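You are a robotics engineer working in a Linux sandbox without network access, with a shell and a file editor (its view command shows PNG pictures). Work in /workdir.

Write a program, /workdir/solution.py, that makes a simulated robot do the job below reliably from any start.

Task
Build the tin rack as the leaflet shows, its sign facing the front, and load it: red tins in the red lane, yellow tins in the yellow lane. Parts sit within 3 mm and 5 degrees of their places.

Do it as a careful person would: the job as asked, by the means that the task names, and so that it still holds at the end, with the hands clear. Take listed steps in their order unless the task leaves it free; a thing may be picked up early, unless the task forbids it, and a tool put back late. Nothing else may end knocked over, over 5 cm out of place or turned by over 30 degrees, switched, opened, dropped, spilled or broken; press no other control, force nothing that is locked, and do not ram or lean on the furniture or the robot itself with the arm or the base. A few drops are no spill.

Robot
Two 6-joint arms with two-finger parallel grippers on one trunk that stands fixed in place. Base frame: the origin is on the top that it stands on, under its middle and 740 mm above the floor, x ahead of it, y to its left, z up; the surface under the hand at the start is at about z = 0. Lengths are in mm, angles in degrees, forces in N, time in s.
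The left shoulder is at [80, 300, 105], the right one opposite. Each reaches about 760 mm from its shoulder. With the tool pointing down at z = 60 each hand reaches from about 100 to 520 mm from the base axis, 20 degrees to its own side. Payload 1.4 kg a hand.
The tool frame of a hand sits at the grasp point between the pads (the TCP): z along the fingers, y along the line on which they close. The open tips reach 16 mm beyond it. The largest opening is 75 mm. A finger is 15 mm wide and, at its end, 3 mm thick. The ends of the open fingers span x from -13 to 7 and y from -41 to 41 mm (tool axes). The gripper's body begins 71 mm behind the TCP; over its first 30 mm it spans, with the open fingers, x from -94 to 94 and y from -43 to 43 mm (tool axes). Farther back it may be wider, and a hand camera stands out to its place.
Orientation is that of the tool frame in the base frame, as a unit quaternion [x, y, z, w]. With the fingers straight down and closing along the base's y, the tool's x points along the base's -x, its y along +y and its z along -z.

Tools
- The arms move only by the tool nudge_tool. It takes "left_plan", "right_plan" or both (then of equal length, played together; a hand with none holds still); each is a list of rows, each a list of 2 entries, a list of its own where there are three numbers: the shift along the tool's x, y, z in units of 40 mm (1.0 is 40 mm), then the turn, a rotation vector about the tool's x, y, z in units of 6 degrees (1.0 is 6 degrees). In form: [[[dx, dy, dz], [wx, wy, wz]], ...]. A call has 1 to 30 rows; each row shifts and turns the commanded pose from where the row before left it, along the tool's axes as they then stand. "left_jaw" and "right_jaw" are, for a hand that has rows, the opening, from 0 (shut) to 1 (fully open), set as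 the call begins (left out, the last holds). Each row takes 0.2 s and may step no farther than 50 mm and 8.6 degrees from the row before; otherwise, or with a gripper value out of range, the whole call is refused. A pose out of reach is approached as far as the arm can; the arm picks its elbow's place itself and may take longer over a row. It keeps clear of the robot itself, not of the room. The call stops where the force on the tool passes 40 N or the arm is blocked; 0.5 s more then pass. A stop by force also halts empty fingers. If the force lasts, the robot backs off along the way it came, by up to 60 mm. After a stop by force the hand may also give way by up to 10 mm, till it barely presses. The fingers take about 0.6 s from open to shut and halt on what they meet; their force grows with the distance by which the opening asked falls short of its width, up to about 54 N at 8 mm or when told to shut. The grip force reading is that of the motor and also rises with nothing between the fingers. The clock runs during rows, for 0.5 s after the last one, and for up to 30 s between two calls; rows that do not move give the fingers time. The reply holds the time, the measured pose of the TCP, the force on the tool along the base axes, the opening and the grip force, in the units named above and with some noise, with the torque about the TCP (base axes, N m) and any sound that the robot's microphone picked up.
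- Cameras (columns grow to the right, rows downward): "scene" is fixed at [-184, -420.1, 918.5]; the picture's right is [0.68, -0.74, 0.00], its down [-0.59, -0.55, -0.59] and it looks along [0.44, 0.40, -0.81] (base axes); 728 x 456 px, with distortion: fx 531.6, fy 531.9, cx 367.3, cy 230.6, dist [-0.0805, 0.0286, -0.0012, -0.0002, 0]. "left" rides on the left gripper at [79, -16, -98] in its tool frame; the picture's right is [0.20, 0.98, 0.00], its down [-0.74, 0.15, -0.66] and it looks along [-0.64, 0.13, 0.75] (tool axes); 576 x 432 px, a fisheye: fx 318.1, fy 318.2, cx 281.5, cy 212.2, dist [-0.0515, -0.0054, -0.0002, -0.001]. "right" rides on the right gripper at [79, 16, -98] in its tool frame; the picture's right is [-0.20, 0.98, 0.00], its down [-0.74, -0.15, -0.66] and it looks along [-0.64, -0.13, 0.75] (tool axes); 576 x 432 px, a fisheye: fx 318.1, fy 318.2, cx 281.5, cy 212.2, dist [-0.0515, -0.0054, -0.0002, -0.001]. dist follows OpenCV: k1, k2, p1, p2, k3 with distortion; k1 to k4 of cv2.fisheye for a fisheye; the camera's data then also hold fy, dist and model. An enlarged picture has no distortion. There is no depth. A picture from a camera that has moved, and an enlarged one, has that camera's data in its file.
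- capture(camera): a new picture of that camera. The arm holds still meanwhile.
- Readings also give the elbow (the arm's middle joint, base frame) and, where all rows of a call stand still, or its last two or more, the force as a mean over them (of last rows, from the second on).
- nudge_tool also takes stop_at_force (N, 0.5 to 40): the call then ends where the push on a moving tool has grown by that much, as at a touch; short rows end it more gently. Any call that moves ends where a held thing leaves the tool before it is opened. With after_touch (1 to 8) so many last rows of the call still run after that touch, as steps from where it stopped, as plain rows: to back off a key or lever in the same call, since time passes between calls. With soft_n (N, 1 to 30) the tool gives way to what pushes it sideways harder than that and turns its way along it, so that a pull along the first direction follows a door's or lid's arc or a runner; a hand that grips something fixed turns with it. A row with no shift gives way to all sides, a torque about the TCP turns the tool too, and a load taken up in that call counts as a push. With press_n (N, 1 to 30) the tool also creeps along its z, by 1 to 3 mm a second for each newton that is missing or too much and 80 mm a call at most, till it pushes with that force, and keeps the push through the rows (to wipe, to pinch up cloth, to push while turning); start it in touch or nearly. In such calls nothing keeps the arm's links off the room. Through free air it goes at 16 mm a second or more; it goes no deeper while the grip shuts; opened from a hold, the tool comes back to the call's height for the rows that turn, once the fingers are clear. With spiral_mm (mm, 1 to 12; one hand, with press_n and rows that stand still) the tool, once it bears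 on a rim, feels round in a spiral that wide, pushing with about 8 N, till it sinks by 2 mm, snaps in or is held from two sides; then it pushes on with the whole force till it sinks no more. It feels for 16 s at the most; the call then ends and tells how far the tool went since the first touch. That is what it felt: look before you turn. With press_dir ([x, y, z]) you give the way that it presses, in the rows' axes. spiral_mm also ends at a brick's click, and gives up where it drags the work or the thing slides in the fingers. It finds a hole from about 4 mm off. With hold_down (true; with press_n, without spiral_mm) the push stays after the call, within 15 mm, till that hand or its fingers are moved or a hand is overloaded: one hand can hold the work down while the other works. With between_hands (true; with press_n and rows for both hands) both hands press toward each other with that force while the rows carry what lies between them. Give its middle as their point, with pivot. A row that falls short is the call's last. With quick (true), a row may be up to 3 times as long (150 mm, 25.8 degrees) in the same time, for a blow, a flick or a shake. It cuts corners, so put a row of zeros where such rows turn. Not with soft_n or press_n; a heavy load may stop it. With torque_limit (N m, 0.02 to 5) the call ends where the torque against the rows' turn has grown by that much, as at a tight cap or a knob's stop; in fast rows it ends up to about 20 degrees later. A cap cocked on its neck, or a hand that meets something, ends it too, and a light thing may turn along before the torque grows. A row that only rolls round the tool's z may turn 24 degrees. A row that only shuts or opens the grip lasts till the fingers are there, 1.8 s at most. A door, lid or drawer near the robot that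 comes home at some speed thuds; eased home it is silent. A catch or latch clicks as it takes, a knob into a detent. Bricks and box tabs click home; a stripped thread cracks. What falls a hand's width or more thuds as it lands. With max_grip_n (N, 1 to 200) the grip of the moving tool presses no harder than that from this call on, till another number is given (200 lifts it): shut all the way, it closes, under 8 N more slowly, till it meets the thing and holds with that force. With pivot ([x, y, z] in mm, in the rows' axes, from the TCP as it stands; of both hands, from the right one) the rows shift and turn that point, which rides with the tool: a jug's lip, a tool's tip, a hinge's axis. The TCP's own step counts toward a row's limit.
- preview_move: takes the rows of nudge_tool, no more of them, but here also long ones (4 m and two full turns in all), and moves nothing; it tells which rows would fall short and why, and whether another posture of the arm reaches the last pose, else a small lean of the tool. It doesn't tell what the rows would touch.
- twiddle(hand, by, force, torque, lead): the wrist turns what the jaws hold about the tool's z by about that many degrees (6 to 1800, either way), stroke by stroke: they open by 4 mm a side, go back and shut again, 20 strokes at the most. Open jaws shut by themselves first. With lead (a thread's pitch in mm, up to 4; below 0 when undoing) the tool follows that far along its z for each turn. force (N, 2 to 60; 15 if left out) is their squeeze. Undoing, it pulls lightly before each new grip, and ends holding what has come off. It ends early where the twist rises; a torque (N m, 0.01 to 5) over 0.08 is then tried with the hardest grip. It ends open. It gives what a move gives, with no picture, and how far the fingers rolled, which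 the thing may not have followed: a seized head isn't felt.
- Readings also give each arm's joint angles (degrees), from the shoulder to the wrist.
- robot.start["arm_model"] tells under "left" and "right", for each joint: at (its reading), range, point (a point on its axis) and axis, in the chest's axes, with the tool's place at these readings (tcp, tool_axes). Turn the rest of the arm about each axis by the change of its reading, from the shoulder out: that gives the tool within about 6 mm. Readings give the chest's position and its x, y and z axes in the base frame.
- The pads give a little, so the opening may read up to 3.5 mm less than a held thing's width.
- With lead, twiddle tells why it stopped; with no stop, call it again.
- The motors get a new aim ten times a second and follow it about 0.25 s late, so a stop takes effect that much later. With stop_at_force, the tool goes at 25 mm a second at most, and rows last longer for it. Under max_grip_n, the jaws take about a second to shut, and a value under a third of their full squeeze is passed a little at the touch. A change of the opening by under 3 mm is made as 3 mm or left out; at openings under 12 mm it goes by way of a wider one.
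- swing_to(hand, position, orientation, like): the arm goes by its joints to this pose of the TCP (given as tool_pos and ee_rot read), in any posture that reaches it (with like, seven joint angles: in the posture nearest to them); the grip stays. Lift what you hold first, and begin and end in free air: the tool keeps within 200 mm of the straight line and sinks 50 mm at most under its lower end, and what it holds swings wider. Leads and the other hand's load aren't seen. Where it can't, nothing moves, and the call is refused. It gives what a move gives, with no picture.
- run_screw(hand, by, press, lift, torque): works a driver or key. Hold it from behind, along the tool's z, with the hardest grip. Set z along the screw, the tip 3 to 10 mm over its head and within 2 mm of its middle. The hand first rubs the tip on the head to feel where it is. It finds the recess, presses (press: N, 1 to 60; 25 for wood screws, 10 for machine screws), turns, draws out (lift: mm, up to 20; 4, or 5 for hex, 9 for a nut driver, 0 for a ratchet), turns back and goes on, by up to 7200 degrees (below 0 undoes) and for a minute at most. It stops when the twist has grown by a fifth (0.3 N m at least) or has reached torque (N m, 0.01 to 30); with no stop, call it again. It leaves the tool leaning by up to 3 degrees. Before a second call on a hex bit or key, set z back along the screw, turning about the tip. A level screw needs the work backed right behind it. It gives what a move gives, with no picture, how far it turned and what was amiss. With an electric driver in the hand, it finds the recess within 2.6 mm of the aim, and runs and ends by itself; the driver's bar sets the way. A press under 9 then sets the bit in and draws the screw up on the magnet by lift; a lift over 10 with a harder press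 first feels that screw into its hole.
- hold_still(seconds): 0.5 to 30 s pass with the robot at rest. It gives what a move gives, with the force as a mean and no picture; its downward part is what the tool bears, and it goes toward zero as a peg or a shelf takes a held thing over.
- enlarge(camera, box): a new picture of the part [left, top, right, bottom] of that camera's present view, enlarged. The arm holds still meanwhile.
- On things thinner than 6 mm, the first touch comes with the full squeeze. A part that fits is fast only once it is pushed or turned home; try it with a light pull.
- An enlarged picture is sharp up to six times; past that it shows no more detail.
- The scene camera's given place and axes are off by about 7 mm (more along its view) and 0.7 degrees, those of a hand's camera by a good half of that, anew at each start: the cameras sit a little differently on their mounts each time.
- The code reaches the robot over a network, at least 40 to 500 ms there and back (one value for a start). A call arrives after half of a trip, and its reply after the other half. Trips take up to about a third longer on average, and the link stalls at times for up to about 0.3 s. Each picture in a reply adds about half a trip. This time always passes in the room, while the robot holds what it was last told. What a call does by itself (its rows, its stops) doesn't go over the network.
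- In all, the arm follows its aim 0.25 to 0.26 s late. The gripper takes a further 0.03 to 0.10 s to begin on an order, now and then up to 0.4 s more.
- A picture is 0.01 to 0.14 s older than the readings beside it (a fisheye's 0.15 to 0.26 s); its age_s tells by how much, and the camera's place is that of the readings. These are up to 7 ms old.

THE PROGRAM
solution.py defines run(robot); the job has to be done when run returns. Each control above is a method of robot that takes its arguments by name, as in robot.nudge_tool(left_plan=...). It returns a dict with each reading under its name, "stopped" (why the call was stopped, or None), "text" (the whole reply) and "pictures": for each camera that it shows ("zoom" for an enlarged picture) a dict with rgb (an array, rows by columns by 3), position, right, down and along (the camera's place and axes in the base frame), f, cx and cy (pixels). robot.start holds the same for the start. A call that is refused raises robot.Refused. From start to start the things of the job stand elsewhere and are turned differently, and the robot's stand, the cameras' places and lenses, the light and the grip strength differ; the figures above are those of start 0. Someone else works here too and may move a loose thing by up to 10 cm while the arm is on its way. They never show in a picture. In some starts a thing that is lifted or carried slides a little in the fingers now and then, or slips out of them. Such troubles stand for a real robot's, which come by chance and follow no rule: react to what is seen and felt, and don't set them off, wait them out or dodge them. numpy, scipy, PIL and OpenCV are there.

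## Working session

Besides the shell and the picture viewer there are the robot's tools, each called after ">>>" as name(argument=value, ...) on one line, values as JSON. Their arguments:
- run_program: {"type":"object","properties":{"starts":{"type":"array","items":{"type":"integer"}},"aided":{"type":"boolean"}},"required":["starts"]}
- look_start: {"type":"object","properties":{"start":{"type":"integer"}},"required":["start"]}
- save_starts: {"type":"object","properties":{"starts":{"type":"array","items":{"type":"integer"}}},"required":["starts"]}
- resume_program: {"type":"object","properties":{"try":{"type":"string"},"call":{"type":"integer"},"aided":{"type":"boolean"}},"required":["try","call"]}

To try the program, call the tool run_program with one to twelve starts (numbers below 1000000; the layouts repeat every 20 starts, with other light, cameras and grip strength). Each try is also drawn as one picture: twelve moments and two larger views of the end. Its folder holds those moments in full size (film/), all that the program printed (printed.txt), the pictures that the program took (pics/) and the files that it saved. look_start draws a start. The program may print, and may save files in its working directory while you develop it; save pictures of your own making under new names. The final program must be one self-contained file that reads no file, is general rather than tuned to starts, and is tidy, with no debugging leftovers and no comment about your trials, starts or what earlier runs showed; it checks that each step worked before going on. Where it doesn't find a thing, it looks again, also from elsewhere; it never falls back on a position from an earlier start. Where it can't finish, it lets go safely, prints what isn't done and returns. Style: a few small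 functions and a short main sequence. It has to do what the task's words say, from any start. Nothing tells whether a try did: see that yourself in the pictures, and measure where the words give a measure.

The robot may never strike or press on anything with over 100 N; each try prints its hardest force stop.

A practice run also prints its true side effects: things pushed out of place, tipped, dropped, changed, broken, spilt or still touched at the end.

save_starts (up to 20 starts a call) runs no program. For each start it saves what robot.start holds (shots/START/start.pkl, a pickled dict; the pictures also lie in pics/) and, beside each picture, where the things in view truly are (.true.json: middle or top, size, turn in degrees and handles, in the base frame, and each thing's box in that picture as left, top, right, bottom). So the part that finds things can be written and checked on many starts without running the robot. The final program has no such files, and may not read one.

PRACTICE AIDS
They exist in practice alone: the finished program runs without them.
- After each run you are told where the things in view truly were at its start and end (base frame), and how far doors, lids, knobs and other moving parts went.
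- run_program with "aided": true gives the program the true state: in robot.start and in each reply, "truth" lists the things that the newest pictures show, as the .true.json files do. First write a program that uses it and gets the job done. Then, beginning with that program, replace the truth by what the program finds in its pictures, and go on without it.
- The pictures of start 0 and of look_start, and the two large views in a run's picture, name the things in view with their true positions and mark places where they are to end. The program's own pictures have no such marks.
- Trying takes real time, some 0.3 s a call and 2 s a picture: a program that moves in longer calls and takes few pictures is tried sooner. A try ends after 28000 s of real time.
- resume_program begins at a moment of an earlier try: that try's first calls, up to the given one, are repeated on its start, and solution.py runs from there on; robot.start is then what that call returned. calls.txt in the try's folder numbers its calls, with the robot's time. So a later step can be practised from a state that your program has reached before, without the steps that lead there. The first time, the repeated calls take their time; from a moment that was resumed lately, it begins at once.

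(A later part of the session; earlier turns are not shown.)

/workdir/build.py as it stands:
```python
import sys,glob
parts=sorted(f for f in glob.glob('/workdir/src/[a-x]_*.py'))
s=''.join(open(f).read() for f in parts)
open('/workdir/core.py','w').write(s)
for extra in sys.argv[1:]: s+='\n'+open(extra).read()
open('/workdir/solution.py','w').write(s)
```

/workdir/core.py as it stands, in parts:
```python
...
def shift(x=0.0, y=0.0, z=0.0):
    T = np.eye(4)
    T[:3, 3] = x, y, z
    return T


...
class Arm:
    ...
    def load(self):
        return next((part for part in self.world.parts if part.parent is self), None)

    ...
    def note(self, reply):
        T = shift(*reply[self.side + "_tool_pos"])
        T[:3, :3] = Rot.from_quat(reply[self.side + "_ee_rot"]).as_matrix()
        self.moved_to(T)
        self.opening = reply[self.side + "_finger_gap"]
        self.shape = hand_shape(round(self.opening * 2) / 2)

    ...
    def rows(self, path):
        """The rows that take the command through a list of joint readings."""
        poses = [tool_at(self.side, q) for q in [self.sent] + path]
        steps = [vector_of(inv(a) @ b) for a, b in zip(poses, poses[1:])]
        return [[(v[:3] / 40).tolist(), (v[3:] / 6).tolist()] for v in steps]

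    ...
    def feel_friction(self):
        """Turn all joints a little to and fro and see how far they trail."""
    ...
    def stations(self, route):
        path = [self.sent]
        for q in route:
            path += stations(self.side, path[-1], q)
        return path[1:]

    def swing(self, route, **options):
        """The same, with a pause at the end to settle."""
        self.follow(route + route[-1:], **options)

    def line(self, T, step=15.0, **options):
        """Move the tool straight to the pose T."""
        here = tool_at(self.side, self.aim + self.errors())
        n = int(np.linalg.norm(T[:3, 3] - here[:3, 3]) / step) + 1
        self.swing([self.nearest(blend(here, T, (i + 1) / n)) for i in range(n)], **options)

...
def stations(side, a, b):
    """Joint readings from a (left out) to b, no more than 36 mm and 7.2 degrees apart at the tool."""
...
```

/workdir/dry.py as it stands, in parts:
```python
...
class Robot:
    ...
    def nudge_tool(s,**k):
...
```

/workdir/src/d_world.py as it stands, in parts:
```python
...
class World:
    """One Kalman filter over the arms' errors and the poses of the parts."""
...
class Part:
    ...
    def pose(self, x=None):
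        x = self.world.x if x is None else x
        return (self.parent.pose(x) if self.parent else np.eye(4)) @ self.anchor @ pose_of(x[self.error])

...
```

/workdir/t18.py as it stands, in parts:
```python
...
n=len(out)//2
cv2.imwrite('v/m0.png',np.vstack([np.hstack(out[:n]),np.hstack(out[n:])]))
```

```bash
cd /workdir; bash sm.sh 028 | cut -c1-700
```

```text
## /workdir/runs/028_start44

0@57/108s ramp 0.4 w2.55 <o019l ramp 0.56/0.41 [3,1,1,-1,0,0]> <o019l ramp 0.56/0.40 [3,0,0,-1,0,0]> <o019l ramp 0.56/0.39 [4,0,0,-1,0,0]> ramp 0.75 w2.87 <o021r ramp 0.49/0.04 [0,3,2,0,0,-1]> <o023l ramp 0.62/0.42 [1,1,0,0,1,0]> <o024l ramp 0.67/0.44 [-1,1,0,0,1,0]> c1.35 F-0.7 <o026l ramp 0.35/0.17 [0,0,-6,0,1,0]> <o026l ramp 0.52/0.17 [4,0,-18,0,9,0]> <o027r ramp 0.11/0.05 [0,0,0,0,0,0]> MISHAP the ramp in the hand can't be made out
0m1@101/202s H3.0/23.2 w3.08 <o028l ramp 0.53/0.22 [3,0,3,0,-3,0]> <o028l ramp 0.53/0.23 [3,0,2,0,-3,0]> <o028l ramp 0.55/0.25 [-13,0,3,0,9,0]> <o029r ramp 0.30/0.04 [0,0,0,0,0,0]> MISHAP the ramp in the hand can't be made out
0m2@108/217s H9.3/29.4 w2.12 <o030l ramp 0.43/0.20 [2,0,3,0,-2,0]> <o030l ramp 0.41/0.19 [2,0,3,0,-3,0]> c1.85 F16.2 <o033l ramp 0.40/0.22 [-1,0,-4,0,1,0]> c4.54 c2.77 F16.5 <o037l ramp 0.38/0.21 [-1,-1,-5,0,1,0]> <o038r ramp 0.30/0.05 [1,0,0,0,0,0]> c4.17 c1.35 F19.1 <o041l ramp 0.39/0.26 [-1,-1,-4,0,1,0]> <o042r ramp 0.30/0.08 [0,0,-1,0,0,0]> c4.93 <o044r ramp 0.60/0.25 [0,0,0,0,0,0]> c1.31 F17.4 <o045l ramp 0.40/0.24 [0,-2,-4,0,1,0]> <o045l ramp 0.68/0.54 [-2,-1,1,0,6,0]> <o045l ramp 0.69/0.56 [-2,0,1,0,6,0]> <o046r ramp 0.29/0.18 [1,0,0,0,0,0]> <o046r ramp 0.60/0.28 [-1,0,2,0,5,0]> <o046r ramp 0.72/0.22 [-6,0,-20,0,21,0]> MISHAP the ramp in the hand can't be made out
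0m3@174/396s H3.3/40.7 <o047r ramp 0.84/0.54 [-12,1,-2,0,1,-1]> ramp 0.75 w9.14 <o050l ramp 0.51/0.27 [0,0,-1,0,0,0]> <o050l ramp 0.80/0.30 [-19,0,-6,0,-12,0]> <o052l ramp 0.51/0.23 [-2,-1,-1,0,1,0]> <o052l ramp 0.63/0.22 [2,0,0,0,-11,0]> <o052l ramp 0.69/0.39 [-5,0,-1,0,-11,0]> c1.8 F1.1 <o054l ramp 0.58/0.31 [-3,0,-4,-1,0,0]> <o054l ramp 0.66/0.29 [8,1,-18,0,3,0]> S14.7 <o055l ramp 0.31/0.17 [-1,0,-4,0,0,0]> <o055l ramp 0.64/0.33 [-6,-1,-1,0,-7,0]> <o055l ramp 0.57/0.27 [21,0,3,0,-7,0]> <o056r ramp 0.53/0.21 [-2,0,-4,0,1,0]> MISHAP the ramp in the hand can't be made out
0m4@225/498s
## /workdir/runs/028_start45

0@43/88s ramp 0.4 w4.4 SYNC stopped in row 6 (right hand): the held thing left the tool; the commanded pose is no MISHAP stopped in row 6 (right hand): the held thing left the tool; the commanded pose is 
0m1@53/111s <o016r ramp 0.35/0.03 [5,-3,-3,0,0,-3]> <o016r ramp 0.42/0.05 [10,-3,-1,0,3,-3]> <o016r ramp 0.99/0.94 [-7,-1,-5,2,0,1]> <o016r ramp 0.94/0.54 [-5,-2,-18,-1,-1,1]> <o016r ramp 0.55/0.05 [7,1,-4,-2,-1,1]> ramp 0.4 w10.72 <o019l ramp 0.00/0.00 [0,0,0,0,0,0]> <o019l ramp 0.00/0.00 [0,0,0,0,0,0]> <o019l ramp 0.25/0.06 [0,0,-15,0,17,0]> ramp 0.75 w2.19 c2.43 F4.9 S5.4 c1.73 F6.5 c0.93 F7.3 c0.99 F6.0 c0.53 F5.7 c1.28 F3.1 S3.9 c2.69 F15.8 c2.55 F17.1 c1.93 F17.1 MISHAP the ramp doesn't go in
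0m2@189/443s H5.4/53.6 w2.59 c0.86 F6.1 c1.9 F5.2 c1.4 F8.0 c1.72 F3.4 S4.0 c2.23 F1.7 S2.2 H3.4/1.2
1@257/587s ramp 0.4 w1.89 H73.9/5.1 ramp 0.75 w1.61 c3.53 c1.92 F2.1 S3.0 H1.6/0.2
2@306/702s wall 1.0 w1.74 <o072r wall 0.63/0.24 [1,0,0,0,0,0]> <o072r wall 0.62/0.22 [1,0,0,0,0,0]> <o072r wall 0.61/0.25 [2,0,-3,0,0,1]> c1.66 F-1.1 S-0.3 H0.5/-0.7
3@339/797s wall 1.0 w1.7 c0.82 F-0.6 S-0.7 H0.8/-0.4
4@364/856s wall 1.0 w2.45 c2.46 F0.8 S0.8 H1.0/-0.1
5@394/925s cross bar 0.88 w2.76 c2.03 F-0.5 S-0.3 H1.7/-0.2
6@423/1004s cross bar 0.87 w3.07 c1.15 F0.1 S-0.3 H1.6/-1.9
7@450/1075s sign 0.62 w4.92 c2.36 F-0.9 S-1.0 H1.7/-1.2
8@475/1132s red tin 0.76 <o113r red  0.69/0.55 [-4,0,-2,0,0,0]> <o114r red  0.68/0.52 [0,0,0,0,0,0]> <o116r red  0.56/0.39 [-1,0,-1,0,0,0]> MISHAP the red tin in the hand can't be made out
8m1@493/1174s H38.9/101.8 <o117r red  0.54/0.39 [-1,0,-1,0,-1,0]> c1.62 F35.0 c2.54 F33.4 <o120r red  0.67/0.47 [0,0,0,0,0,0]> c1.93 F1.4 S-0.9 H2.3/-0.0
9@540/1310s red tin 0.88 <o123r red  0.66/0.42 [0,0,-2,0,0,0]> <o124r red  0.66/0.50 [1,1,0,0,0,0]> <o125r red  0.67/0.54 [-1,0,0,0,-1,0]> c3.97 c1.08 F35.9 c1.63 F1.1 S-0.8 H0.6/0.1
10@585/1422s red tin 0.32 <o132r red  0.68/0.39 [0,-1,0,0,0,0]> <o134r red  0.67/0.55 [0,0,0,0,0,0]> c2.2 F32.3 <o135r red  0.68/0.51 [0,0,0,0,0,0]> c3.21 <o136r red  0.69/0.54 [0,0,0,0,0,0]> c0.69 F32.1 <o137r red  0.69/0.57 [0,0,0,0,0,0]> c1.59 F27.5 <o138r red  0.69/0.52 [0,0,0,0,0,0]> c2.16 F-3.1 S-4.3 H1.9/0.0
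11@648/1571s yellow tin 0.76 c1.78 F18.3 c2.79 F2.8 S1.9 H0.7/0.0
12@691/1681s yellow tin 0.88 c2.24 F-0.5 S-0.9 H1.0/-0.4
13@721/1745s yellow tin 0.42 c3.17 c0.88 F-1.1 S-1.4 H1.5/0.2
14@750/1804s
## /workdir/runs/028_start47

0@43/87s turn 83.25435513738609 [280. 54.34 55. ] [285. 30.34 -2. ] 4.534144120157791 left turn 82.6827390612467 [200. 41.88 26. ] [285. 33.88 -2. ] 20.82097918118903 left ramp 0.4 w3.98 ramp 0.75 w2.96 c2.56 F1.0 S1.4 H1.1/0.2
1@127/259s ramp 0.4 w1.93 H73.9/5.0 ramp 0.75 w1.75 c1.39 F0.2 S0.1 H0.8/0.0
2@167/364s wall 1.0 w1.72 c1.24 F-0.3 S-0.2 H1.4/-0.9
3@194/421s wall 1.0 w1.7 c0.72 F0.7 S0.4 H1.0/-0.7
4@220/473s wall 1.0 w4.45 c2.74 F0.2 S-0.5 H0.5/-0.6
5@251/540s cross bar 0.87 w2.62 c1.99 F-1.1 S-1.0 H1.6/-1.0
6@278/602s cross bar 0.87 w6.11 c2.37 F-1.4 S-1.0 H1.5/-1.4
7@305/672s sign 0.62 w4.87 c2.78 F22.8 c2.67 F21.7 <o082r sign 0.62/0.21 [1,1,0,0,0,0]> <o082r sign 0.59/0.18 [1,0,-3,0,-2,0]> <o082r sign 0.82/0.57 [-9,3,16,0,-3,0]> <o083l sign 0.56/0.40 [12,0,-5,0,-6,0]> c15.59 <o084r sign 0.63/0.40 [-3,0,0,0,1,0]> <o085l sign 0.45/0.29 [1,0,-6,0,-5,0]> c6.81 <o086r sign 0.67/0.41 [0,-1,-1,0,0,0]> <o087l sign 0.49/0.28 [-1,0,-7,0,-4,0]> c5.03 F21.3 MISHAP the sign has turned in the fingers
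7m1@359/840s H1.9/26.0 sign 0.63 w6.34 c2.72 F19.3 c1.68 F19.7 <o096r sign 0.69/0.63 [1,0,0,0,0,0]> c1.5 F0.6 S0.6 H1.8/0.2
8@426/996s red tin 0.83 <o100r red  0.60/0.38 [-1,0,-1,0,0,0]> <o101r red  0.65/0.53 [0,-1,-1,0,0,0]> c2.49 F2.5 S-0.7 H1.3/-0.1
9@458/1079s red tin 0.88 <o106r red  0.66/0.46 [-2,0,-2,0,0,-1]> <o107r red  0.55/0.19 [1,2,1,0,0,0]> c1.31 F1.9 <o110r red  0.68/0.46 [0,0,0,0,1,0]> S-0.4 H0.2/-0.0
10@488/1155s red tin 0.31 <o113r red  0.59/0.42 [-1,-1,1,0,0,0]> <o114r red  0.62/0.48 [-1,0,0,0,-1,0]> <o115r red  0.69/0.55 [0,0,0,0,0,0]> c3.44 <o116r red  0.67/0.47 [0,0,0,0,0,0]> c0.39 F-2.5 S-4.1 H2.5/0.3
11@516/1230s yellow tin 0.85 <o120r yell 0.64/0.36 [-2,0,0,0,0,0]> c0.82 F1.0 S-0.3 H3.3/0.9
12@542/1308s yellow tin 0.88 <o126r yell 0.69/0.49 [-1,-1,-1,0,0,0]> c1.97 F0.8 S-0.7 H2.7/0.4
13@570/1389s yellow tin 0.41 c1.56 F0.5 S0.6 H2.3/0.1
14@598/1465s
```

View /workdir/runs/028_start44/film.png

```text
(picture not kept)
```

```bash
cd /workdir
D=runs/028_start44; grep -n "ramp" $D/log.txt | head -24 | cut -c1-150; echo; D=runs/028_start45; awk '/checkpoint 0 call/,/checkpoint 0m1 call/' $D/log.txt | cut -c1-190 | tail -22
```

```text
62:  o012 r ramp       0.98/0.94/142 d [ 6.27  0.85  9.58 -0.26  9.38 -1.96] s [7.27 7.34 5.1  3.01 3.02 5.02] 0.2s
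63:  o012 r ramp       0.97/0.91/145 d [-10.85  -0.69   7.45   0.24   0.4   -1.99] s [7.27 7.34 5.1  3.01 3.02 5.02] 0.1s
64:  o012 r ramp       0.47/0.21/207 d [ -4.82 -11.34   4.35   4.45   3.06   2.3 ] s [7.53 8.12 5.5  3.01 3.02 5.02] 0.3s
65:  o012 r ramp       0.44/0.18/202 d [-6.07  6.7  -3.61 -1.44 -1.28  9.31] s [7.53 8.12 5.5  3.01 3.02 5.02] 0.2s
66:  o012 r ramp       0.34/0.11/202 d [-3.01  5.43 -3.22 -0.99 -0.74  4.25] s [7.62 7.67 5.31 3.01 3.02 5.02] 0.2s
67:  o012 r ramp       0.36/0.04/207 d [-7.13 -7.87 -0.58  0.18  0.19 -5.22] s [7.62 7.67 5.31 3.01 3.02 5.02] 0.2s
68:  o012 r ramp       0.48/0.31/154 d [ 2.77  2.17 -2.52  0.42 -0.29  2.79] s [7.13 8.23 5.34 3.02 3.01 5.02] 0.2s
69:  o012 r ramp       0.47/0.23/144 d [-2.01 -2.14 -1.25 -0.22 -1.6   2.78] s [7.13 8.23 5.34 3.02 3.01 5.02] 0.2s
70:  o012 r ramp       0.49/0.33/207 d [-6.79 -0.04 11.99 -0.31  1.47 -1.58] s [7.68 8.05 5.49 3.01 3.02 5.02] 0.3s
71:  o012 r ramp       0.48/0.26/202 d [ 1.18  8.21  0.04 -0.59 -0.5   2.03] s [7.68 8.05 5.49 3.01 3.02 5.02] 0.3s
72:  o012 r ramp       0.69/0.34/110 d [-5.45 -5.43  0.27  2.9   3.93  3.92] s [7.5  7.11 5.09 3.01 3.02 5.02] 0.2s
73:  o012 r ramp       1.00/1.00/106 d [ 1.53  2.61  4.99 -3.44  1.44 -0.06] s [7.5  7.11 5.09 3.01 3.02 5.02] 0.1s
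77:  o013 r ramp       0.94/0.71/95 d [-7.76 -5.06 -3.56 -4.49  3.46  1.77] s [7.73 7.36 5.16 3.01 3.02 5.02] 0.1s
78:  o013 r ramp       0.99/0.94/74 d [ 9.7   4.72 -1.12  2.18  0.09  1.71] s [7.73 7.36 5.16 3.01 3.02 5.02] 0.1s
79:  o013 r ramp       0.22/0.01/154 d [ 4.83 -0.91 -6.29  0.49 -1.75 -5.69] s [7.53 8.36 5.7  3.01 3.02 5.02] 0.2s
80:  o013 r ramp       0.21/0.01/144 d [-1.76  0.02 -1.88  0.22  0.57 -6.  ] s [7.53 8.36 5.7  3.01 3.02 5.02] 0.2s
82:  o014 r ramp       0.23/0.02/104 d [ -7.28 -11.93  -6.03  -0.34   1.03  -6.53] s [7.95 9.06 6.36 3.02 3.03 5.03] 0.2s
83:  o014 r ramp       0.26/0.03/99 d [-4.53  6.7  12.34 -2.24  1.87 -2.59] s [7.95 9.06 6.36 3.02 3.03 5.03] 0.1s
86:  o015 r ramp       0.96/0.77/92 d [-1.26 -6.54 -6.8  -6.1   2.95  1.59] s [7.83 7.38 5.59 3.03 3.04 5.03] 0.1s
87:  o015 r ramp       0.97/0.84/90 d [-3.51  5.89 -4.16  3.66  0.13  1.72] s [7.83 7.38 5.59 3.03 3.04 5.03] 0.1s
88:  o015 r ramp       0.35/0.01/144 d [-3.1   2.85 -8.63  0.49  1.64 -8.7 ] s [8.02 8.67 8.3  3.01 3.06 5.03] 0.2s
89:  o015 r ramp       0.58/0.23/149 d [-4.16 -1.67  3.35  1.49 -6.13 -9.64] s [8.02 8.67 8.3  3.01 3.06 5.03] 0.2s
91:  o016 r ramp       0.98/0.94/123 d [-1.46 -1.54  0.96 -0.08  0.69  1.46] s [7.98 7.65 5.34 3.02 3.05 5.03] 0.1s
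92:  o016 r ramp       0.99/0.96/109 d [0.63 1.69 3.71 0.03 2.36 1.87] s [7.98 7.65 5.34 3.02 3.05 5.03] 0.1s

== checkpoint 0 call 43 real 88 {'nudg': 35, 'prev': 11, 'capt': 27}
home? True [ -78.67 -550.14  -14.5    -0.01    3.04  174.  ] 621.0 -13.3
grip ramp 0.4 [12.   0.  24.5] [-0.  0. -1.] [0. 1. 0.] [60.  0. 21.  0.  0. 50.] right
watch 4.4 [  -0.6   -30.25  117.86   71.97  -36.36 -107.79]
#45 88s l 27 {'left_jaw': 1.0} p [282.3 233.9 189.7] f [1. 1. 1.] q [   0  -30  118   72   54 -108] g 75.0  
#47 94s r 17 {'right_jaw': 0.7} p [ 280.8 -428.8   87.6] f [-0.  1.  1.] q [-26   5 108  67  90 -27] g 56.0  
  o014 r ramp       0.90/0.56/155 d [ 3.59 -0.22 -1.39 -0.16 -0.69  0.02] s [3.23 3.08 2.39 0.77 0.78 0.69] 0.1s
#49 96s r 5  p [ 279.8 -428.3   50.1] f [-0.  0.  1.] q [-26   7 114  59  90 -27] g 56.0  
  o015 r ramp       0.91/0.63/150 d [ 0.29 -0.82 -0.3  -0.62 -0.12 -0.02] s [1.73 0.9  1.25 0.68 0.42 0.14] 0.1s
#51 99s r 3  p [ 278.6 -430.6   25.3] f [-0. -1.  1.] q [-26  10 118  53  90 -28] g 56.0  
#52 101s r 3 {'right_jaw': 0.0} p [ 278.2 -430.2   25.2] f [-1.  1.  1.] q [-26  10 118  53  90 -28] g 33.4  
#53 103s r 6  p [ 277.4 -429.7   71.7] f [ 0.  1. -1.] q [-26   6 110  64  90 -28] g 0.0 stopped in row 6 (right hand): the held thing left the tool; the commanded pose is now the measured o
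SYNC stopped in row 6 (right hand): the held thing left the tool; the commanded pose is now the measured one [-26.01   5.98 109.53  64.92   0.04  27.59] [ 0.24  0.21  0.32 -0.33 -0.01 -0.04]
MISHAP stopped in row 6 (right hand): the held thing left the tool; the commanded pose is now the measured one
== checkpoint 0m1 call 53 real 111 {'nudg': 49, 'prev': 14, 'capt': 31}
```

```bash
cd /workdir; D=runs/028_start45; awk '/checkpoint 8m1 call/,/checkpoint 9 call/' $D/log.txt | grep -v " wall \| cross bar " | sed 's/ s \[.*//; s/  */ /g' | cut -c1-170 | head -75
```

```text
== checkpoint 8m1 call 493 real 1174 {'nudg': 798, 'prev': 43, 'capt': 154, 'enla': 115}
#494 903s r 4 p [287.3 116.3 151. ] f [-3. -3. -3.] q [ 62 28 66 58 82 -35] g 52.4 
home? True [ 0.76 33.67 90.02 10.42 11.92 -1.14] 38.9 101.8
#496 905s r 2 p [284.5 116.3 131.6] f [ 0. 0. -2.] q [ 62 28 71 54 81 -35] g 52.4 
 o117 r base 0.85/0.56/34 d [-1.61 1.02 1.91 0.2 0.31 0.01]
 o117 r red tin 0.54/0.39/109 d [-0.78 0.03 -0.75 0.01 -0.51 -0.06]
 o117 r red tin 0.75/0.63/110 d [ 3.37 0.07 -0.82 -0.02 3.3 0.06]
#498 908s r 5 p [283.7 121.1 124.1] f [3. 6. 1.] q [ 63 30 68 56 84 -34] g 52.4 
hover 2.57 [ 0.28 -0.24 -0.26 0.17 -0.08 -0.31]
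#499 910s r 5 p [285.4 120.7 124.9] f [ 1. 2. -1.] q [ 62 30 68 56 84 -34] g 52.4 
hover 1.73 [ 0.01 -0.13 -0.6 0.41 0.19 0.07]
#500 912s r 5 p [284.9 120.7 117.6] f [ 1. 3. -1.] q [ 63 31 68 56 84 -34] g 52.4 
hover 1.76 [ 0.25 0.31 0.23 -0.28 -0.39 -0.18]
#501 914s r 5 p [285.2 120.5 117.9] f [ 1. 2. -1.] q [ 63 31 68 56 84 -34] g 52.4 
hover 1.33 [ 0.06 0.32 0.13 -0.17 0.04 -0.17]
 o118 r base 1.00/1.00/26 d [-0.54 0.4 0.55 0.08 0.1 0. ]
 o118 r red tin 0.70/0.51/110 d [0.03 0. 0.01 0.01 0.01 0.02]
change 1.62
#503 918s r 5 p [286.3 119.4 121.4] f [ 1. 3. -1.] q [ 62 31 68 56 84 -34] g 52.4 
hover 0.65 [-0.09 0.29 -0.52 0.54 0.11 0.16]
#504 920s r 5 p [286.7 120.1 119.9] f [2. 4. 0.] q [ 62 30 69 55 83 -34] g 52.4 
hover 1.1 [-0.15 0.03 0.33 -0.45 0.26 0.08]
#505 922s r 5 p [285.6 119. 123.2] f [3. 5. 1.] q [ 62 30 68 56 84 -34] g 52.4 
hover 1.11 [ 0.05 -0.33 0.14 0.06 -0.15 0.14]
#506 924s r 5 p [286. 120.4 124. ] f [-0. 0. -1.] q [ 62 30 68 56 84 -34] g 52.4 
hover 1.27 [ 0.07 -0.19 -0.19 -0.02 -0.18 -0.22]
entry (0, 0) [-0.1 2.99 15.25 0.31 12.12 -2.29] lean -0.0
#507 926s r 5 p [285.3 119. 106.5] f [ 1. 3. -0.] q [ 62 30 72 52 84 -34] g 52.4 
#508 928s r 5 p [286.8 109.9 106. ] f [ 1. 4. -0.] q [ 62 28 75 51 83 -35] g 52.4 
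#509 930s r 5 p [287.1 115.9 100.9] f [-4. -7. -4.] q [ 64 41 55 68 90 -34] g 52.4 
#510 932s r 5 p [286.6 121.5 99.9] f [ 2. 2. -0.] q [ 65 42 53 68 90 -34] g 52.4 
felt [-2.09 7.92 33.07 0.25 1.59 -0.12] 35.0
#511 934s r 6 p [285.5 116.2 119.4] f [ 0. 3. -1.] q [ 62 30 68 56 84 -34] g 52.4 
hover 1.2 [ 0.03 -0. -0.1 0.35 -0.1 0.03]
#512 936s r 5 p [285.7 118.6 119.6] f [ 2. 4. -1.] q [ 62 30 68 56 84 -34] g 52.4 
hover 1.57 [ 0.09 0.12 -0.22 -0.07 0.05 0.08]
#513 938s r 5 p [287.1 115.2 117.6] f [2. 5. 0.] q [ 62 30 69 56 83 -34] g 52.4 
hover 2.52 [-0.33 0.15 0.03 0.28 0.26 0.06]
#514 940s r 5 p [285.1 118.5 118.7] f [2. 2. 0.] q [ 62 30 69 56 84 -34] g 52.4 
hover 1.63 [ 0.15 0.15 -0.09 -0.11 0.03 -0.05]
 o119 r base 1.00/1.00/29 d [-2.58 1.76 1.88 0.26 0.46 -0.1 ]
 o119 r red tin 0.71/0.55/110 d [ 0.1 -0.01 0.06 0.01 0.01 0.01]
change 2.54
#516 944s r 5 p [287.6 118. 119.5] f [ 2. 4. -1.] q [ 62 30 69 56 83 -34] g 52.4 
hover 0.94 [-0.17 0.06 0.31 -0.26 0.33 0.14]
#517 946s r 5 p [286.1 119.2 122.2] f [ 2. 4. -0.] q [ 62 30 68 56 84 -34] g 52.4 
hover 1.57 [ 0.27 0.08 -0.29 0.17 -0.35 -0.16]
#518 948s r 5 p [288.8 118.2 121.2] f [ 2. 4. -2.] q [ 62 30 68 56 84 -34] g 52.4 
hover 1.85 [-0.19 0.12 -0.13 -0.07 -0. -0.11]
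#519 950s r 5 p [286.3 118.7 121.7] f [ 2. 3. -1.] q [ 62 30 68 56 84 -34] g 52.4 
hover 1.31 [ 0.25 0.11 -0.27 0.27 -0.35 0.2 ]
entry (1.5, 1.2) [ 1.71 2.96 13.03 0.25 11.6 -1.73] lean 0.0
#520 952s r 5 p [287. 117.2 106.5] f [ 1. 3. -1.] q [ 62 30 72 52 83 -34] g 52.4 
#521 954s r 5 p [287.5 109.3 108. ] f [ 1. 3. -1.] q [ 62 27 76 50 83 -35] g 52.4 
#522 956s r 5 p [287.6 114.4 104.2] f [ 1. -0. -1.] q [ 64 40 56 68 90 -34] g 52.4 
#523 958s r 5 p [287.8 120.5 98.3] f [ 1. 1. -0.] q [ 64 41 55 67 90 -34] g 52.4 
felt [-0.66 8.64 31.13 0.49 1.67 -0.71] 33.4
#524 960s r 6 p [284.5 117.7 118. ] f [ 1. 3. -1.] q [ 62 30 69 55 84 -34] g 52.4 
hover 2.9 [-0.33 -0.46 0.94 -0.48 0.18 0.16]
#525 962s r 5 p [282.2 120.3 122.7] f [2. 6. 0.] q [ 63 30 68 56 84 -34] g 52.4 
hover 1.76 [-0. -0.53 0.1 -0.05 0.29 -0.2 ]
#526 964s r 5 p [282.6 120.1 118.5] f [ 1. 2. -1.] q [ 63 31 68 56 84 -34] g 52.4 
hover 0.7 [ 0.09 -0.08 0.25 -0.15 -0.09 -0.11]
 o120 r base 0.76/0.41/41 d [-1.33 0.96 2.12 0.18 0.35 -0.16]
 o120 r red tin 0.67/0.47/110 d [-0.01 0. 0.04 0.01 0.04 0.02]
change 1.93
#528 968s r 5 p [284.7 121.5 124.9] f [ 0. 2. -1.] q [ 63 31 67 56 84 -34] g 52.4 
hover 1.81 [-0.09 0.09 -0.92 0.57 0.2 0.07]
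#529 970s r 5 p [283.3 119.7 115.2] f [ 1. 1. -2.] q [ 63 31 69 56 84 -34] g 52.4 
hover 2.58 [ 0.02 0.26 0.78 -0.42 -0. -0.05]
#530 972s r 5 p [283.9 121.3 122.9] f [ 1. 3. -0.] q [ 63 31 67 56 84 -34] g 52.4 
hover 1.0 [ 0.11 0.13 -0.58 0.37 -0.24 -0.28]
entry (-1.5, -1.2) [-1.66 1.42 14.51 0.17 11.83 -2.29] lean 0.0
#531 974s r 5 p [284.3 119.9 106.1] f [ 2. 3. -0.] q [ 63 30 72 52 84 -34] g 52.4 
#532 976s r 5 p [285. 110.2 107. ] f [ 1. 4. -0.] q [ 62 28 75 51 83 -34] g 52.4 
```

```bash
cd /workdir; grep -h friction runs/028*/log.txt runs/027*/log.txt; D=runs/028_start45; awk '/checkpoint 0m1 call/,/checkpoint 1 call/' $D/log.txt | grep "^entry\|^felt\|^seen\|^grip\|MISHAP\|l ramp\|r ramp" | sed 's/ s \[.*//; s/  */ /g' | cut -c1-170 | tail -n +9 | head -90
```

```text
friction [0.18 0.48 0.38 0.38 0.38 0.22]
friction [0.24 0.35 0.35 0.39 0.41 0.35]
friction [0.18 0.51 0.41 0.39 0.36 0.44]
friction [0.21 0.44 0.34 0.36 0.32 0.26]
friction [0.1  0.51 0.47 0.42 0.33 0.48]
friction [0.18 0.59 0.56 0.32 0.29 0.29]
friction [0.2  0.51 0.5  0.27 0.31 0.26]
friction [0.14 0.39 0.41 0.26 0.37 0.38]
friction [0.17 0.52 0.51 0.3  0.43 0.41]
friction [0.22 0.41 0.36 0.32 0.24 0.2 ]
friction [0.17 0.44 0.37 0.37 0.45 0.26]
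friction [0.22 0.48 0.45 0.32 0.34 0.38]
 o018 r ramp 0.96/0.88/150 d [ 0.07 -0.75 -0.29 -0.46 -0.14 0. ]
 o019 l ramp 0.00/0.00/0 d [ 0. 0. 0. -0. -0. 0.]
 o019 l ramp 0.00/0.00/0 d [ 0. 0. 0. -0. -0. 0.]
 o019 l ramp 0.25/0.06/12 d [ -0.13 0.09 -15.24 -0.02 16.52 0.03]
 o020 r ramp 0.96/0.85/111 d [ 1.2 -0.24 -3.72 0.07 -0.31 0.2 ]
grip ramp 0.75 [12. 0. 25.93] [ 0.34 0. -0.94] [0. 1. 0.] [-40. 5.5 16. 0. 0. 90. ] right
 o021 r ramp 1.00/1.00/109 d [ 0.54 2.55 2.09 0.43 -0.04 -0.46]
 o022 r ramp 1.00/1.00/118 d [-0.32 0.34 -0.74 0.02 -0.01 0.08]
 o023 l ramp 0.91/0.85/164 d [-1.78 0.16 -1.87 -0.18 0.3 0.22]
 o024 l ramp 0.92/0.83/165 d [-1.83 0.22 -1.23 -0.08 0.24 0.07]
 o025 r ramp 0.94/0.07/81 d [-0.16 0.28 0.11 0.09 0.04 0.32]
entry (0, 0) [ 5.61 -0.46 10.84 -0.01 -3.6 0.14] lean 0.0
felt [ 1.12 -0.04 3.79 0.65 -0.7 -0.29] 4.9
 o026 l ramp 0.95/0.76/121 d [-0.68 1.44 0.07 0.18 -0.28 0.16]
seen [ 0.55 1.54 3.88 0.82 -0.99 -0.14] 5.4
 o027 l ramp 0.83/0.71/163 d [-0.14 -0.3 -0.29 -0.03 0.2 -0.04]
 o028 r ramp 0.96/0.12/79 d [-0.28 -0.07 -0.18 -0.01 0.05 0.33]
entry (1.5, 1.2) [ 6.8 0.76 10.4 -0.05 -3.75 -0.04] lean 0.0
felt [ 2.29 1.08 5.29 0.77 -0.71 -0.11] 6.5
 o029 l ramp 0.84/0.72/164 d [-0.77 0.46 -1.35 -0.07 0.03 0.04]
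 o030 r ramp 0.94/0.09/80 d [-0.13 0.05 0.16 0.08 0.14 -0. ]
entry (-1.5, -1.2) [ 3.58 -1.61 9.95 0.01 -3.98 -0.04] lean 0.0
felt [ 0.31 -1.7 6.16 0.54 -0.71 -0.27] 7.3
 o031 l ramp 0.88/0.66/164 d [-0.71 -0.35 -1.3 -0.16 0.16 0.01]
 o032 r ramp 0.95/0.37/79 d [-0.13 0.07 0.28 0.06 0.07 0.01]
entry (1.5, -1.2) [ 5.94 -0.85 7.67 -0.28 -3.91 -0.22] lean 0.0
felt [ 2.41 -0.73 4.9 0.78 -0.64 -0.24] 6.0
 o033 l ramp 0.94/0.85/164 d [-0.6 0.69 -0.5 -0. -0.1 0.05]
 o034 r ramp 0.91/0.09/80 d [-0.18 -0. -0.03 0.04 0.17 -0.03]
entry (-1.5, 1.2) [ 3.52 1.49 11.62 -0.12 -4. 0.05] lean -0.0
felt [-0.35 0.9 4. 0.62 -1.11 -0.11] 5.7
 o035 l ramp 0.88/0.72/164 d [-0.34 0.2 -0.67 -0.01 0.06 0.02]
 o036 r ramp 1.00/1.00/80 d [-0.54 0.01 -0.08 0.02 0.1 -0.02]
entry (3.0, 2.4) [ 9.72 1.92 13.02 0.04 -4.06 0.03] lean 0.0
felt [ 1.12 0.45 3. -0.14 -0.05 -0.08] 3.1
 o037 l ramp 1.00/1.00/114 d [-0.1 1.72 0.5 0.24 -0.2 0.11]
seen [ 1.04 2.11 3.51 0.1 -0.25 -0.01] 3.9
 o038 l ramp 0.88/0.77/163 d [-0.31 -0.68 -1.13 -0.19 0.18 -0.01]
 o039 r ramp 0.95/0.09/80 d [-0.19 0.02 -0. 0.03 0.13 -0.02]
entry (-3.0, -2.4) [ 1.84 -2.9 8.88 -0.06 -3.92 0.1 ] lean 0.0
felt [ 2.22 -2.73 10.45 0.08 -4.05 0. ] 15.8
 o040 l ramp 0.92/0.83/164 d [ 0.01 -0.03 0.28 -0.02 -0.19 -0. ]
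 o041 r ramp 0.99/0.93/80 d [-0.4 0.03 -0.11 0.03 0.11 -0.01]
entry (3.0, -2.4) [ 6.94 -1.55 12.34 -0.12 -3.92 0.18] lean 0.0
felt [ 9.04 -2.52 11.25 0.42 -4.32 -0.2 ] 17.1
 o042 l ramp 0.94/0.87/164 d [-0.48 0.37 -0.23 -0.02 -0.01 0.05]
 o043 r ramp 0.95/0.12/79 d [-0.2 0.02 -0.07 0.02 0.13 -0.01]
entry (-3.0, 2.4) [ 2.99 2.77 13.87 0.26 -4.03 -0.15] lean -0.0
felt [ 4.14 3.69 11.17 0.63 -4.31 -0.2 ] 17.1
MISHAP the ramp doesn't go in
 o044 l ramp 0.99/0.97/159 d [-0.37 -0.56 -0.4 -0.14 0.06 -0.01]
 o045 l ramp 0.86/0.73/164 d [-0.46 0.26 -0.87 -0.02 0.07 0.02]
 o046 r ramp 0.96/0.92/80 d [-0.33 0. 0.29 0.02 0.09 -0.01]
entry (0, 0) [ 4.83 -0.01 9.52 -0.03 -3.73 -0.09] lean 0.0
felt [-1.18 2.05 5.55 0.68 -0.29 0.04] 6.1
 o047 l ramp 0.83/0.63/163 d [-0.47 0.01 -1.23 -0.07 0.05 0.03]
 o048 r ramp 1.00/1.00/81 d [-0.13 0. 0.27 0.02 0.06 -0. ]
entry (1.5, 1.2) [ 7.2 1.56 13.44 -0.03 -4.16 -0.03] lean 0.0
felt [ 2.07 1.55 4.56 0.83 -0.33 -0.07] 5.2
 o049 l ramp 0.89/0.81/164 d [-0.16 -0.09 -1.46 -0.1 0.21 0. ]
 o050 r ramp 0.90/0.09/80 d [-0.04 0. 0.37 0.02 0.02 0. ]
entry (-1.5, -1.2) [ 2.61 -0.31 12.79 0.08 -4.24 0.08] lean 0.0
felt [ 0.93 -0.38 7.07 0.74 -0.5 -0.22] 8.0
 o051 l ramp 0.85/0.73/164 d [-0.53 0.02 -0.08 -0.03 -0.09 0.01]
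 o052 r ramp 0.97/0.95/80 d [-0.4 0.01 -0.08 0.02 0.11 -0.01]
entry (1.5, -1.2) [ 8.29 0.01 16.15 0.29 -4.34 -0.14] lean 0.0
felt [ 1.36 -0.14 2.52 0.55 -0.57 -0.27] 3.4
 o053 l ramp 0.98/0.87/114 d [-0.51 1.75 0.37 0.23 -0.08 0.11]
seen [ 0.94 1.71 2.93 0.78 -0.65 -0.18] 4.0
 o054 l ramp 0.91/0.86/164 d [-0.33 -0.72 -0.63 -0.13 0.3 -0.02]
 o055 r ramp 0.99/0.97/80 d [-0.25 0.02 -0.19 0.01 0.03 -0.01]
entry (-1.5, 1.2) [ 4.96 1.25 11.61 0. -3.93 0.07] lean 0.0
felt [ 0.2 0.53 0.74 0.28 -0.65 0.04] 1.7
 o056 l ramp 0.98/0.73/112 d [-0.15 1.73 0.32 0.23 -0.11 0.08]
seen [ 0.02 2.45 1.09 0.51 -0.76 0.11] 2.2
 o057 l ramp 0.97/0.61/138 d [-0.03 0.55 -0.42 -0.14 0.43 0.17]
```

```bash
cd /workdir; cat > exp5.py <<'E'
import pickle
def log(*a): pass
def run(robot):
    world=World(robot); arm=world.right; out={}
    arm.line(arm.pose() @ shift(60, 0, -35), 30); arm.feel_friction(); out['fr']=arm.friction.copy(); fr=arm.friction.copy()
    rng=np.random.default_rng(0)
    def raw(path):
        p=arm.stations(path); r=robot.nudge_tool(right_plan=arm.rows(p)); arm.note(r); arm.sent=p[-1]
        return arm.q.copy(), np.array(r['right_joint angles'])
    for name,q0 in (('near',np.array([-8.,-12,118,62,0,30])),('far',np.array([-12.,28,62,60,5,30]))):
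        arm.swing([q0]); rec=[]
        for s in list(np.arange(0,2.1,0.25))+list(np.arange(1.75,-2.1,-0.25))+list(np.arange(-1.75,0.6,0.25)):
            c=q0+s*np.array([1,-1,1,1,1,1]); rec.append((c,)+raw([c]))
        out[name]=rec; arm.aim=arm.sent
    a=np.array([0.8,-0.8,0.8,0.8,-1.3,1.2]); w=-np.sign(a)
    variants={'now':lambda g:[g+a-fr*w,g+a-fr*w,g+a/2+fr*w,g+fr*w,g+fr*w],
      'step':lambda g:[g+1.3*a-fr*w,g+1.3*a-fr*w,g+1.3*a-fr*w,g+fr*w,g+fr*w],
      'dither':lambda g:[g+k*a*(-1)**i for i,k in enumerate((2,2,1.6,1.3,1.1,.9,.7,.5,.3))]+[g,g]}
    for name,f in variants.items():
        rec=[]
        for i in range(10):
            g=q0+rng.uniform(-.6,.6,6); q1,j1=raw(f(g)); c=arm.sent.copy(); c[1]+=0 if name!='dither' else fr[1]
            q2,j2=raw([c+k*np.array([0,0.42,0,0,0,0]) for k in (1,2,3,3)])
            rec.append((g,q1,q2))
        out[name]=rec
    pickle.dump(out,open('exp.pkl','wb'))
E
python3 build.py exp5.py
```

```text
(no output)
```

>>> run_program(starts=[45])

```text
start 45: the program ran to its end; ended at 232 s after 137 calls; force stops 0; side effects: none; picture: runs/029_start45/film.png
truly, at the start (base frame, mm): tin rack base middle [307.0, 81.0, 11.0], turned -84.0 degrees; lane wall middle [345.0, 475.0, 51.0], turned -90.0 degrees; lane wall middle [345.0, 429.0, 51.0], turned -90.0 degrees; lane wall middle [345.0, 383.0, 51.0], turned -90.0 degrees; cross bar middle [345.0, 337.0, 27.0], turned 0.0 degrees; cross bar middle [345.0, 291.0, 27.0], turned 0.0 degrees; lane ramp middle [291.0, -429.0, 16.0], turned 90.0 degrees; lane ramp middle [484.0, -329.0, 25.0], turned 115.0 degrees; tomato paste tin middle [257.0, -107.0, 36.0], turned -103.0 degrees; tomato paste tin middle [345.0, -107.0,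 36.0], turned -103.0 degrees; tomato paste tin middle [433.0, -107.0, 36.0], turned -103.0 degrees; chilli paste tin middle [257.0, -207.0, 36.0], turned -103.0 degrees; chilli paste tin middle [345.0, -207.0, 36.0], turned -103.0 degrees; chilli paste tin middle [433.0, -207.0, 36.0], turned -103.0 degrees; rack sign middle [345.0, 245.0, 27.0], turned 0.0 degrees; plywood parts board middle [345.0, 360.0, 15.0], turned -90.0 degrees
truly, at the end (base frame, mm): tin rack base middle [307.0, 81.0, 11.0], turned -84.0 degrees; lane wall middle [345.0, 475.0, 51.0], turned -90.0 degrees; lane wall middle [345.0, 429.0, 51.0], turned -90.0 degrees; lane wall middle [345.0, 383.0, 51.0], turned -90.0 degrees; cross bar middle [345.0, 337.0, 27.0], turned 0.0 degrees; cross bar middle [345.0, 291.0, 27.0], turned 0.0 degrees; lane ramp middle [291.0, -429.0, 16.0], turned 90.0 degrees; lane ramp middle [484.0, -329.0, 25.0], turned 115.0 degrees; tomato paste tin middle [257.0, -107.0, 36.0], turned -103.0 degrees; tomato paste tin middle [345.0, -107.0, 36.0], turned -103.0 degrees; tomato paste tin middle [433.0, -107.0, 36.0], turned -103.0 degrees; chilli paste tin middle [257.0, -207.0, 36.0], turned -103.0 degrees; chilli paste tin middle [345.0, -207.0, 36.0], turned -103.0 degrees; chilli paste tin middle [433.0, -207.0, 36.0], turned -103.0 degrees; rack sign middle [345.0, 245.0, 27.0], turned 0.0 degrees; plywood parts board middle [345.0, 360.0, 15.0], turned -90.0 degrees
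```

```bash
cd /workdir; cat > t20.py <<'E'
import pickle,numpy as np,matplotlib; matplotlib.use('Agg'); import matplotlib.pyplot as plt
np.set_printoptions(precision=2,suppress=True,linewidth=170)
o=pickle.load(open('runs/029_start45/exp.pkl','rb')); print(o['fr'])
fig,ax=plt.subplots(2,6,figsize=(15,6))
for r,name in enumerate(('near','far')):
    c=np.array([x[0] for x in o[name]]); q=np.array([x[1] for x in o[name]]); j=np.array([x[2] for x in o[name]])[:,[0,1,3,4,5,6]]
    for k in range(6):
        ax[r,k].plot(c[:,k]-c[0,k],q[:,k]-c[0,k],'.-'); ax[r,k].plot([-2,2],[-2,2],'k:'); ax[r,k].set_title(f'{name} q{k+1}')
plt.tight_layout(); plt.savefig('v/m0.png',dpi=80)
for name in('now','step','dither'):
    g,q1,q2=(np.array([x[i] for x in o[name]]) for i in range(3))
    print(name,'mean',(q1-g).mean(0),'sd',(q1-g).std(0),'| q2-only mean',(q2-q1).mean(0),'sd',(q2-q1).std(0))
E
python3 t20.py
```

```text
Traceback (most recent call last):
  File "/workdir/t20.py", line 1, in <module>
    import pickle,numpy as np,matplotlib; matplotlib.use('Agg'); import matplotlib.pyplot as plt
    ^^^^^^^^^^^^^^^^^^^^^^^^^^^^^^^^^^^^
ModuleNotFoundError: No module named 'matplotlib'
```

```bash
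cd /workdir; cat > t20.py <<'E'
import pickle,numpy as np,cv2
np.set_printoptions(precision=2,suppress=True,linewidth=170)
o=pickle.load(open('runs/029_start45/exp.pkl','rb')); print(o['fr'])
im=np.full((440,1320,3),255,np.uint8)
for r,name in enumerate(('near','far')):
    c=np.array([x[0] for x in o[name]]); q=np.array([x[1] for x in o[name]])
    for k in range(6):
        P=lambda x,y:(int(k*220+110+x*42),int(r*220+110-y*42))
        cv2.line(im,P(-2.3,-2.3),P(2.3,2.3),(200,200,200)); pts=[P(x,y) for x,y in zip(c[:,k]-c[0,k],q[:,k]-c[0,k])]
        for a,b in zip(pts,pts[1:]): cv2.line(im,a,b,(200,0,0),1,cv2.LINE_AA); cv2.circle(im,b,2,(0,0,200),-1)
        cv2.putText(im,f'{name} q{k+1}',(k*220+5,r*220+15),0,0.5,(0,0,0))
cv2.imwrite('v/m0.png',im)
for name in('now','step','dither'):
    g,q1,q2=(np.array([x[i] for x in o[name]]) for i in range(3))
    print(name,'mean',(q1-g).mean(0),'sd',(q1-g).std(0),'\n   q2-only mean',(q2-q1).mean(0),'sd',(q2-q1).std(0))
E
python3 t20.py
```

```text
[0.13 0.46 0.41 0.34 0.29 0.39]
now mean [ 0.09 -0.1  -0.02  0.11 -0.04  0.02] sd [0.11 0.23 0.5  0.34 0.14 0.19] 
   q2-only mean [-0.09  0.96 -0.12 -0.3   0.1  -0.12] sd [0.08 0.29 0.3  0.28 0.12 0.1 ]
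step mean [ 0.1  -0.22 -0.07  0.36  0.05  0.11] sd [0.12 0.32 0.72 0.43 0.11 0.15] 
   q2-only mean [-0.13  1.14 -0.22 -0.39  0.11 -0.24] sd [0.11 0.46 0.44 0.38 0.11 0.14]
dither mean [ 0.03  0.27 -0.4   0.44  0.01  0.03] sd [0.1  0.16 0.41 0.24 0.09 0.14] 
   q2-only mean [ 0.02  0.52  0.16 -0.14 -0.03 -0.02] sd [0.08 0.25 0.21 0.17 0.12 0.07]
```

View /workdir/v/m0.png

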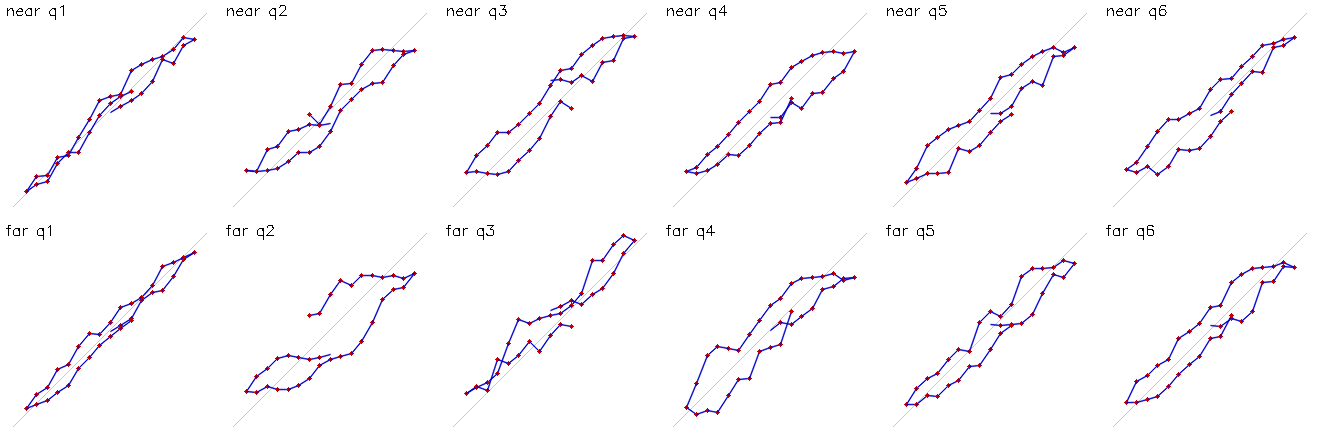

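```bash
cd /workdir; python3 - <<'E'
import pickle,numpy as np
np.set_printoptions(precision=2,suppress=True,linewidth=190,sign=' ',floatmode='fixed')
o=pickle.load(open('runs/029_start45/exp.pkl','rb'))
c=np.array([x[0] for x in o['far']]); q=np.array([x[1] for x in o['far']]); j=np.array([x[2] for x in o['far']])[:,[0,1,3,4,5,6]]
for i in range(len(c)): print(f'{c[i,0]-c[0,0]:5.2f}',q[i]-c[0],' | ',(j[i]-c[0]-[0,0,0,0,90,0])[:4])
for name in('now',):
    for g,q1,q2 in o[name]: print(g[1:4],(q1-g)[1:4],(q2-q1)[1:4])
E
```

```text
 0.00 [-0.04 -0.59  0.47 -0.02  0.14  0.11]  |  [ 0.00 -0.60  0.50 -0.10]
 0.25 [ 0.12 -0.65  0.57  0.18  0.12  0.08]  |  [ 0.10 -0.60  0.50  0.30]
 0.50 [ 0.28 -0.71  0.71  0.12  0.12  0.28]  |  [ 0.30 -0.60  0.60  0.20]
 0.75 [ 0.70 -0.65  0.62  0.33  0.17  0.20]  |  [ 0.70 -0.60  0.60  0.40]
 1.00 [ 0.90 -0.61  0.84  0.51  0.38  0.43]  |  [ 0.90 -0.70  0.90  0.40]
 1.25 [ 0.95 -0.68  0.98  0.96  0.86  1.13]  |  [ 1.00 -0.60  0.90  1.00]
 1.50 [ 1.27 -0.91  1.34  1.03  1.33  1.16]  |  [ 1.30 -0.90  1.30  1.10]
 1.75 [ 1.67 -1.10  1.81  1.23  1.25  1.50]  |  [ 1.60 -1.10  1.80  1.30]
 2.00 [ 1.86 -1.46  2.14  1.25  1.58  1.49]  |  [ 1.80 -1.50  2.10  1.20]
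 1.75 [ 1.72 -1.48  2.24  1.19  1.64  1.61]  |  [ 1.70 -1.50  2.20  1.20]
 1.50 [ 1.62 -1.34  2.03  1.34  1.48  1.50]  |  [ 1.60 -1.40  2.20  1.30]
 1.25 [ 1.50 -1.42  1.64  1.28  1.47  1.50]  |  [ 1.50 -1.40  1.60  1.30]
 1.00 [ 1.05 -1.41  1.65  1.25  1.46  1.46]  |  [ 1.10 -1.40  1.60  1.30]
 0.75 [ 0.76 -1.33  0.87  1.23  1.28  1.31]  |  [ 0.80 -1.30  0.80  1.30]
 0.50 [ 0.62 -1.16  0.59  1.11  0.61  1.12]  |  [ 0.60 -1.20  0.70  1.10]
 0.25 [ 0.54 -0.84  0.39  0.75  0.31  0.57]  |  [ 0.50 -1.00  0.60  0.60]
 0.00 [ 0.18 -0.69  0.34  0.58  0.43  0.53]  |  [ 0.20 -0.70  0.40  0.50]
-0.25 [-0.10 -0.63  0.27  0.22  0.17  0.16]  |  [-0.10 -0.70  0.40  0.10]
-0.50 [-0.09 -0.55  0.16 -0.11 -0.50 -0.03]  |  [-0.10 -0.70  0.40 -0.30]
-0.75 [-0.40 -0.28  0.24 -0.48 -0.46 -0.20]  |  [-0.40 -0.20  0.10 -0.30]
-1.00 [-0.81  0.19 -0.33 -0.44 -0.71 -0.71]  |  [-0.80  0.20 -0.30 -0.40]
-1.25 [-0.95  0.72 -1.04 -0.40 -1.04 -0.84]  |  [-1.00  0.70 -1.00 -0.40]
-1.50 [-1.38  0.96 -1.26 -0.62 -1.16 -1.08]  |  [-1.40  1.00 -1.30 -0.60]
-1.75 [-1.54  1.02 -1.38 -1.27 -1.38 -1.23]  |  [-1.50  1.00 -1.30 -1.30]
-2.00 [-1.88  1.34 -1.52 -1.85 -1.78 -1.73]  |  [-1.90  1.30 -1.50 -1.80]
-1.75 [-1.77  1.23 -1.35 -2.02 -1.77 -1.72]  |  [-1.80  1.30 -1.50 -1.90]
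-1.50 [-1.67  1.30 -1.44 -1.91 -1.56 -1.65]  |  [-1.70  1.30 -1.40 -1.90]
-1.25 [-1.49  1.25 -0.70 -1.97 -1.58 -1.58]  |  [-1.50  1.30 -0.80 -1.90]
-1.00 [-1.32  1.29 -0.80 -1.57 -1.32 -1.34]  |  [-1.30  1.20 -0.70 -1.60]
-0.75 [-0.92  1.29 -0.61 -1.17 -1.20 -1.07]  |  [-0.90  1.20 -0.50 -1.30]
-0.50 [-0.65  1.06 -0.28 -1.16 -0.87 -0.81]  |  [-0.70  1.10 -0.30 -1.20]
-0.25 [-0.36  1.18 -0.51 -0.52 -0.85 -0.64]  |  [-0.40  1.10 -0.30 -0.70]
 0.00 [-0.17  0.83 -0.14 -0.41 -0.46 -0.21]  |  [-0.20  0.90 -0.20 -0.40]
 0.25 [ 0.04  0.40  0.13 -0.36 -0.08 -0.15]  |  [ 0.00  0.40  0.10 -0.30]
 0.50 [ 0.22  0.35  0.07  0.43  0.12  0.35]  |  [ 0.20  0.30  0.20  0.30]
[ 27.72  61.45  59.42] [ 0.12 -0.52  0.27] [ 0.50  0.38 -0.63]
[ 28.28  62.05  60.52] [-0.06 -0.22 -0.21] [ 1.32 -0.09 -0.07]
[ 27.44  62.28  59.61] [-0.58  0.60 -0.18] [ 1.21 -0.18 -0.21]
[ 27.91  61.43  59.55] [-0.13 -0.09  0.18] [ 1.40 -0.37 -0.19]
[ 27.86  62.60  60.58] [ 0.06  0.25  0.15] [ 1.08 -0.58 -0.23]
[ 27.87  61.56  60.27] [-0.31  0.33 -0.49] [ 0.84 -0.28  0.09]
[ 28.47  62.52  59.83] [-0.28  0.14 -0.02] [ 0.93 -0.30  0.00]
[ 27.81  61.87  60.47] [ 0.23 -1.15  0.71] [ 0.92  0.32 -0.61]
[ 28.40  62.34  59.69] [-0.14  0.54  0.15] [ 0.53 -0.26 -0.34]
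[ 27.58  61.94  60.36] [ 0.12 -0.09  0.59] [ 0.85  0.18 -0.79]
```

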